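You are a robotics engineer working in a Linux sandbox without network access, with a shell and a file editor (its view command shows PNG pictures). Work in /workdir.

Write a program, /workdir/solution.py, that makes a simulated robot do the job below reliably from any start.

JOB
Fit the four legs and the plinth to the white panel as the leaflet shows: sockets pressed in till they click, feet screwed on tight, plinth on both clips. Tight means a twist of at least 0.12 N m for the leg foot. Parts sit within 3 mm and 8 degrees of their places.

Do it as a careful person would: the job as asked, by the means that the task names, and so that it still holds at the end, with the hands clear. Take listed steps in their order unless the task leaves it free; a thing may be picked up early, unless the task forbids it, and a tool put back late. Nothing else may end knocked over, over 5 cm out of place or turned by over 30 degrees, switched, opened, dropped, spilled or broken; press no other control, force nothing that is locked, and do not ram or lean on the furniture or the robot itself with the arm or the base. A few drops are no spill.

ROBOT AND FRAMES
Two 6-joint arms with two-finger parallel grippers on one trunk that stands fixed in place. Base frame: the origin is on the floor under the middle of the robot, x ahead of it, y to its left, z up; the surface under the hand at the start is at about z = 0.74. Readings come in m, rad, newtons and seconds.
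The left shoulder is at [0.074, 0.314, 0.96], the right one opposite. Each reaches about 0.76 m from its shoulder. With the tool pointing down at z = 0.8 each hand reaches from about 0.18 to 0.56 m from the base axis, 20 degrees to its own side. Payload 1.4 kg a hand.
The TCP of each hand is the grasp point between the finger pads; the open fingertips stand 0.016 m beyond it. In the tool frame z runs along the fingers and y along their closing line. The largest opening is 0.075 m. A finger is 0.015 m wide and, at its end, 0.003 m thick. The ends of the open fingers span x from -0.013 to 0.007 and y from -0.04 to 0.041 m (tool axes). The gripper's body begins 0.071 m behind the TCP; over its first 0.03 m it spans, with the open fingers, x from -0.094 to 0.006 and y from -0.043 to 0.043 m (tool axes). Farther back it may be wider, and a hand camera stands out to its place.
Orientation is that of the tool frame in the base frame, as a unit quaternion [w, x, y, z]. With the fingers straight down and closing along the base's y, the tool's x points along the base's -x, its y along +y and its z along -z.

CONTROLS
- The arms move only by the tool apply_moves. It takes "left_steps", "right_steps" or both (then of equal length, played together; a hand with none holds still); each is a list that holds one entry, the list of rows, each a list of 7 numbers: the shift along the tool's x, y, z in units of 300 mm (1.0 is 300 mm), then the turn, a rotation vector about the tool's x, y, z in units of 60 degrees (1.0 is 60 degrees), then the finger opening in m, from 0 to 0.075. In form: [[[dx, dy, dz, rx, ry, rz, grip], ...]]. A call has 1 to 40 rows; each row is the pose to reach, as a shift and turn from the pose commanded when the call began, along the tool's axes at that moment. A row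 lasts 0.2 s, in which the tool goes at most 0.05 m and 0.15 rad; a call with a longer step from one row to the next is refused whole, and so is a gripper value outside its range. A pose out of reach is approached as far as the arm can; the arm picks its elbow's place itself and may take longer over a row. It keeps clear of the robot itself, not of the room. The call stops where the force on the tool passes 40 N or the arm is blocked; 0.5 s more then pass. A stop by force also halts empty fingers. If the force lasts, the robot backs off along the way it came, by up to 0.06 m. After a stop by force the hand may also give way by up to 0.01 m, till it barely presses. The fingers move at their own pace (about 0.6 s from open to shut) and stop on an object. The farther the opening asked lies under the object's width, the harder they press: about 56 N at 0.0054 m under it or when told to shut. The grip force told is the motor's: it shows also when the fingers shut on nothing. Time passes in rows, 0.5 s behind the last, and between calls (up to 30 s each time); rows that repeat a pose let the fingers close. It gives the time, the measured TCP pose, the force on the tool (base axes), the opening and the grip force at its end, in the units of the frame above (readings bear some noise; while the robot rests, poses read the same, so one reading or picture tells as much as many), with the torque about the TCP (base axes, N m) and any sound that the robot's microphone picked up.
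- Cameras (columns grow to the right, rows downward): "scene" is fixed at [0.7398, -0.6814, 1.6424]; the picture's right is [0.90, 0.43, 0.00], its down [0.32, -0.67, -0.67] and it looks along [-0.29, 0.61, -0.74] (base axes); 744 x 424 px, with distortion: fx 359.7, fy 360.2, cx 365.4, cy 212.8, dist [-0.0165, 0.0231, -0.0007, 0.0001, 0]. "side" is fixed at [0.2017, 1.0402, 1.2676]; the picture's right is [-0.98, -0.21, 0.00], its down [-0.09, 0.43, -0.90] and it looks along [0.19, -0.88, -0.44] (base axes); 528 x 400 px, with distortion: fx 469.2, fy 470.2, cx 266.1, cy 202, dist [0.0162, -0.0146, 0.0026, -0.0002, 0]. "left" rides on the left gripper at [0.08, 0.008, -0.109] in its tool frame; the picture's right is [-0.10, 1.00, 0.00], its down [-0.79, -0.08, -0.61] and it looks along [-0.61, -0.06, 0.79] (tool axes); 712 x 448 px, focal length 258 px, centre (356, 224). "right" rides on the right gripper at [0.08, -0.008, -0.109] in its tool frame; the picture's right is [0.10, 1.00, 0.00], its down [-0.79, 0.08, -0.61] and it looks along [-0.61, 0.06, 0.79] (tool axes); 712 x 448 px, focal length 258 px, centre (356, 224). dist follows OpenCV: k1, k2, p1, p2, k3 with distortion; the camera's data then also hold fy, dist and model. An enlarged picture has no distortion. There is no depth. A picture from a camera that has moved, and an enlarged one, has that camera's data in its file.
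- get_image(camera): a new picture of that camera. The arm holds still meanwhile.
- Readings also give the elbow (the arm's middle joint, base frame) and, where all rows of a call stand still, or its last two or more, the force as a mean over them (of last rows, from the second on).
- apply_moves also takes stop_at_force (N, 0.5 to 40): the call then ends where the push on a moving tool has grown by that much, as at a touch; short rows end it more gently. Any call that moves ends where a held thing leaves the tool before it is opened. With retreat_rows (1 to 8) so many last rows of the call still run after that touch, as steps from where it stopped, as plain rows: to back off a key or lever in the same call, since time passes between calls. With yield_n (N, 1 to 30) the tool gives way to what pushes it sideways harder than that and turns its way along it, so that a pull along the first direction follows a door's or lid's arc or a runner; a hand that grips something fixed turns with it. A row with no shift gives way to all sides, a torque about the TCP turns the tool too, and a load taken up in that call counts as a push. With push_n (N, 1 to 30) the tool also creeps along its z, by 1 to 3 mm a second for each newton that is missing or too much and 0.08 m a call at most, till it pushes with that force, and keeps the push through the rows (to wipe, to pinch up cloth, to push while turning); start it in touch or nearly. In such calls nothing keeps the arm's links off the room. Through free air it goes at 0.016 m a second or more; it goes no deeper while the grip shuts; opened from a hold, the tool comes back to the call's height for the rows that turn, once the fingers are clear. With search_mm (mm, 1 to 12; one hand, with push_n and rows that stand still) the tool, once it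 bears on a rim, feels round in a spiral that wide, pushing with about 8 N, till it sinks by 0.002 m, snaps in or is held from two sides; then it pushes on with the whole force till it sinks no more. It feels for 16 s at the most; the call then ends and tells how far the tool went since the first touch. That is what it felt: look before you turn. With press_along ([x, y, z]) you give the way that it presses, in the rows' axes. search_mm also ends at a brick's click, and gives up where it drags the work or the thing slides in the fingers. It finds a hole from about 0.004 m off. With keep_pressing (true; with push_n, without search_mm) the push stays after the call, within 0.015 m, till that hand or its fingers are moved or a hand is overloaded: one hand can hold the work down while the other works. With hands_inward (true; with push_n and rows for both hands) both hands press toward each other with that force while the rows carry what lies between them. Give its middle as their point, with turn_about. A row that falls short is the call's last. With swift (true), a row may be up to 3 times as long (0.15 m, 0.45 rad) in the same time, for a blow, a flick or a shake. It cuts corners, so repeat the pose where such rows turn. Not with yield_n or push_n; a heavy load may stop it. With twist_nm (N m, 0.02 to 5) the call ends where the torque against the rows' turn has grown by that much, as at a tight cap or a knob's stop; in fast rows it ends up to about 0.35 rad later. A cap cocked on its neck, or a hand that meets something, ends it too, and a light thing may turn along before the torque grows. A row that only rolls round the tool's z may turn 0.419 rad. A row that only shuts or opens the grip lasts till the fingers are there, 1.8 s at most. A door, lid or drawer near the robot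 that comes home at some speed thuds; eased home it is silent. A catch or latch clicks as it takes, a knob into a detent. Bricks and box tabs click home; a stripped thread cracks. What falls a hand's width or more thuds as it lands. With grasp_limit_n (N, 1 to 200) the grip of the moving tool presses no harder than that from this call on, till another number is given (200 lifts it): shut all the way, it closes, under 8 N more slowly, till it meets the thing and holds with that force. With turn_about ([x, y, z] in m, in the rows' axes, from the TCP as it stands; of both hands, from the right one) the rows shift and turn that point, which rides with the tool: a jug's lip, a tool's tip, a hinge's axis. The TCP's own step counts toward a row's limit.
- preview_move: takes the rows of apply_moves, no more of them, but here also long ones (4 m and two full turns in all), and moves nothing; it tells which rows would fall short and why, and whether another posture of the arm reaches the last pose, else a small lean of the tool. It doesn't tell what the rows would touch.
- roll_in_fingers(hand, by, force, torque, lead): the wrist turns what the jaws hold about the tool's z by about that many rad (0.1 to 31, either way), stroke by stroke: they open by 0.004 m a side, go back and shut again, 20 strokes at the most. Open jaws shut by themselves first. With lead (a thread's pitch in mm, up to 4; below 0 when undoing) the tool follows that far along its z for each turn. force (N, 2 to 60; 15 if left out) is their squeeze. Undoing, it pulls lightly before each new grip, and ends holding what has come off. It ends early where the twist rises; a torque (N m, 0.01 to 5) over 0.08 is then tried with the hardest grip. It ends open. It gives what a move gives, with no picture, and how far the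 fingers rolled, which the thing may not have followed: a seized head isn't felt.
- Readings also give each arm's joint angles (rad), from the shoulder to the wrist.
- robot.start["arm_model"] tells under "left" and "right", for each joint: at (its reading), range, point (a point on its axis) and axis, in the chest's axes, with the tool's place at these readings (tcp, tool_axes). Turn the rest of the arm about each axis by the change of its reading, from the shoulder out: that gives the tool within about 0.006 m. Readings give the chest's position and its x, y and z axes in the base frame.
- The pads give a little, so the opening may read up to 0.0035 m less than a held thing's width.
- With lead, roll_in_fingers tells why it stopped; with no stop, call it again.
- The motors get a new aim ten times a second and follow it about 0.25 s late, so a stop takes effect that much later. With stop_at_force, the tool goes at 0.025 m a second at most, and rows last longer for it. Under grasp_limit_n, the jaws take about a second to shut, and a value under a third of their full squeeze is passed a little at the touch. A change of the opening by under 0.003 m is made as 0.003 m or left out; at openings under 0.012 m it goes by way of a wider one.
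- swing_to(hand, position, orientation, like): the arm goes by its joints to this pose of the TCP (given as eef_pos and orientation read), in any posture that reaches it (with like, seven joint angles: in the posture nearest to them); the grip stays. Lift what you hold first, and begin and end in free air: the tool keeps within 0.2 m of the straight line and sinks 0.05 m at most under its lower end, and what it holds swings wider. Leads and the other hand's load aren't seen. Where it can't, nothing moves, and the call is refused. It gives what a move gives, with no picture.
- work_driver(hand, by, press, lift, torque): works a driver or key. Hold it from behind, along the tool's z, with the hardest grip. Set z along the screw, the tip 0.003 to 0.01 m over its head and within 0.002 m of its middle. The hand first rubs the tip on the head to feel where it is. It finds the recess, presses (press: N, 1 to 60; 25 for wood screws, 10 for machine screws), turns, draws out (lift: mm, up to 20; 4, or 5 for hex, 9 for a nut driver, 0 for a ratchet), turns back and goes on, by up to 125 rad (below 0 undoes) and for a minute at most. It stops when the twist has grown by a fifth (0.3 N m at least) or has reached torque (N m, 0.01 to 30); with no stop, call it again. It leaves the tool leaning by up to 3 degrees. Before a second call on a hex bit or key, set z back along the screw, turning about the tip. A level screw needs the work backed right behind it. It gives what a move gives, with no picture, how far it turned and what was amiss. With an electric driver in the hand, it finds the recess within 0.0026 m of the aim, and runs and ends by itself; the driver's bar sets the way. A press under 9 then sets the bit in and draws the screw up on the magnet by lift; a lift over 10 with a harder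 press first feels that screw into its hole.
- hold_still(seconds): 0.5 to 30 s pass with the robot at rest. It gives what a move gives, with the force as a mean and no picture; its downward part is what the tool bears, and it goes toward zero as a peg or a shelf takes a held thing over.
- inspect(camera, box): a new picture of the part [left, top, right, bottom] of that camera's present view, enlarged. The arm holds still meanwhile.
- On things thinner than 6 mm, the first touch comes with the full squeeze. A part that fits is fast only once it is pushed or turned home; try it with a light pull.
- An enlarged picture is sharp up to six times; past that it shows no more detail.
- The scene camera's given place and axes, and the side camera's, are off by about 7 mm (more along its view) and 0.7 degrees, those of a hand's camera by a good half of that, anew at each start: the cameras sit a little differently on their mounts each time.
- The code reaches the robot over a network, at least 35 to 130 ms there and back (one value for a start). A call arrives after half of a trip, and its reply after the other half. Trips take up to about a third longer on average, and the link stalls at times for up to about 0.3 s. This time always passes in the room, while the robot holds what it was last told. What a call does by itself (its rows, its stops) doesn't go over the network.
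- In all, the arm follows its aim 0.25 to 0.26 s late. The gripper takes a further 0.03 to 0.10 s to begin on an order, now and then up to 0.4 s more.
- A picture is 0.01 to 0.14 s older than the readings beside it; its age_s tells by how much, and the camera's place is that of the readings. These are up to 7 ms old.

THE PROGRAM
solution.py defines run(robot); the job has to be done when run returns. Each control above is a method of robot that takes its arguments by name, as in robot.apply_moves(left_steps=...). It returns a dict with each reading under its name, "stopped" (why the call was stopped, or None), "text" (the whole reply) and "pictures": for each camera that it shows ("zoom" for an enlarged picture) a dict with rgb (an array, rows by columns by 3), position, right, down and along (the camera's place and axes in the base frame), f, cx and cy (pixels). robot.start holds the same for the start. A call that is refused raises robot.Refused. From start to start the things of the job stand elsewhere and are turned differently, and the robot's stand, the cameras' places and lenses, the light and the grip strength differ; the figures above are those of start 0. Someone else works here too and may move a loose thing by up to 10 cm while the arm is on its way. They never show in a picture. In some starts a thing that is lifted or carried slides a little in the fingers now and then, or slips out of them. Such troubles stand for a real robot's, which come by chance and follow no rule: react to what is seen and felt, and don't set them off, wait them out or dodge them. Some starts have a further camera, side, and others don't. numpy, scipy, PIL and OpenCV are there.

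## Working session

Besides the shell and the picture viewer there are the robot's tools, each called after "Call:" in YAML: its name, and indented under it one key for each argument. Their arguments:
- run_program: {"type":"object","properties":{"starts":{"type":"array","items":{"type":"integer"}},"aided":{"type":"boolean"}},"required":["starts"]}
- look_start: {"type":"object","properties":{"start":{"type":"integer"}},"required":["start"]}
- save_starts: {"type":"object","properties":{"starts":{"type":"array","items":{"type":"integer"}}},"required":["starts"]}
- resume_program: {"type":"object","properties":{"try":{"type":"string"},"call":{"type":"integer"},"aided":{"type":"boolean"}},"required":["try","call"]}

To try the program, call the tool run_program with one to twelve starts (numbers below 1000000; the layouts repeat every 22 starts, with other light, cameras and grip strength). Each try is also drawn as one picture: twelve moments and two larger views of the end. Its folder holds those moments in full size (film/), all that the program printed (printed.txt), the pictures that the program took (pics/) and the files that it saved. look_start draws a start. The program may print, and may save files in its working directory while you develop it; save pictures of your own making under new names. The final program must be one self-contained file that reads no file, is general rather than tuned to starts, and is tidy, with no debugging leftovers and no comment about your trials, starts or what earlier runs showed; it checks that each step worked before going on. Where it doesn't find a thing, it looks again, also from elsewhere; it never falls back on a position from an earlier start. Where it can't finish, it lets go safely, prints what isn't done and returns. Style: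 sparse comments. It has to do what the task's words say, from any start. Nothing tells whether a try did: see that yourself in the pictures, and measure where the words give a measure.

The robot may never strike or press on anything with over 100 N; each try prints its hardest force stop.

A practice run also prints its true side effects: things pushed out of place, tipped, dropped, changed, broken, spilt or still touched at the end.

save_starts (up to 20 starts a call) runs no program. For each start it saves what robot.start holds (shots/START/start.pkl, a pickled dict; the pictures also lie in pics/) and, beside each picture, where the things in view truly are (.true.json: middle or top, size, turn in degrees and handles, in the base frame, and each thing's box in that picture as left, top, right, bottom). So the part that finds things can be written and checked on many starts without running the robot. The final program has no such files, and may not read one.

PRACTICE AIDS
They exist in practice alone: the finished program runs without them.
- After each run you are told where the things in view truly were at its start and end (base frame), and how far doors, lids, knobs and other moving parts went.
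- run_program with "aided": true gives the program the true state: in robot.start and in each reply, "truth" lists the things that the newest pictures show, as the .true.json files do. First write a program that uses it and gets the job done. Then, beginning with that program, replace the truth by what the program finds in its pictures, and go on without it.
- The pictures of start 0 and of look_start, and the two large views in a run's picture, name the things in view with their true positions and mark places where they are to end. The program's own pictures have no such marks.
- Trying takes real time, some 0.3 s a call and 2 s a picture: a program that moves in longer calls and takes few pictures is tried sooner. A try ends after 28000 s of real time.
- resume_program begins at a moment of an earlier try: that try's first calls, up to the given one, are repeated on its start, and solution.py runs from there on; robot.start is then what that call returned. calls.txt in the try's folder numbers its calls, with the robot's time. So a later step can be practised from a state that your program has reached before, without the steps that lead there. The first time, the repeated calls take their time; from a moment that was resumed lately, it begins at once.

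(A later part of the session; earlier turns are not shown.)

View /workdir/runs/072_start96/film.png

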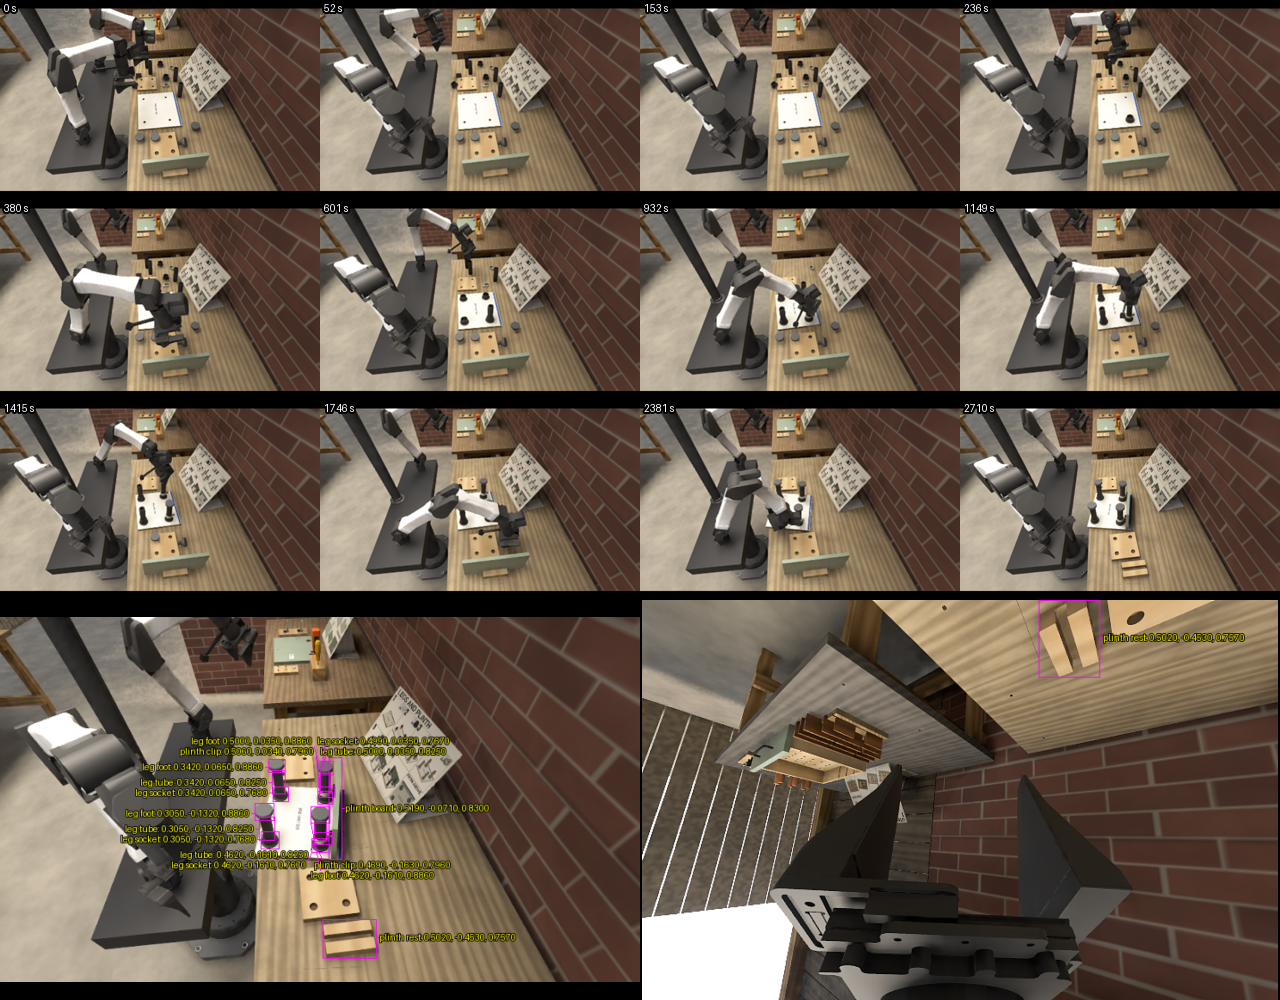

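```bash
cd /workdir && wc -l solution.py && python3 -c "import ast;t=ast.parse(open('solution.py').read());print('parses; run defined:',any(isinstance(n,ast.FunctionDef) and n.name=='run' for n in t.body))" && grep -nE '^\s*(import|from) ' solution.py; echo '--- file access / aids:'; grep -nE "\bopen\(|imread|imwrite|pickle|np\.load|np\.save|truth" solution.py || echo none
```

```text
2611 solution.py
parses; run defined: True
2:import collections
3:import contextlib
4:import copy
5:import functools
6:import itertools
8:import cv2
9:import numpy as np
10:from scipy import ndimage
11:from scipy.linalg import block_diag
12:from scipy.optimize import least_squares
13:from scipy.spatial import ConvexHull
14:from scipy.spatial.transform import Rotation
--- file access / aids:
none
```

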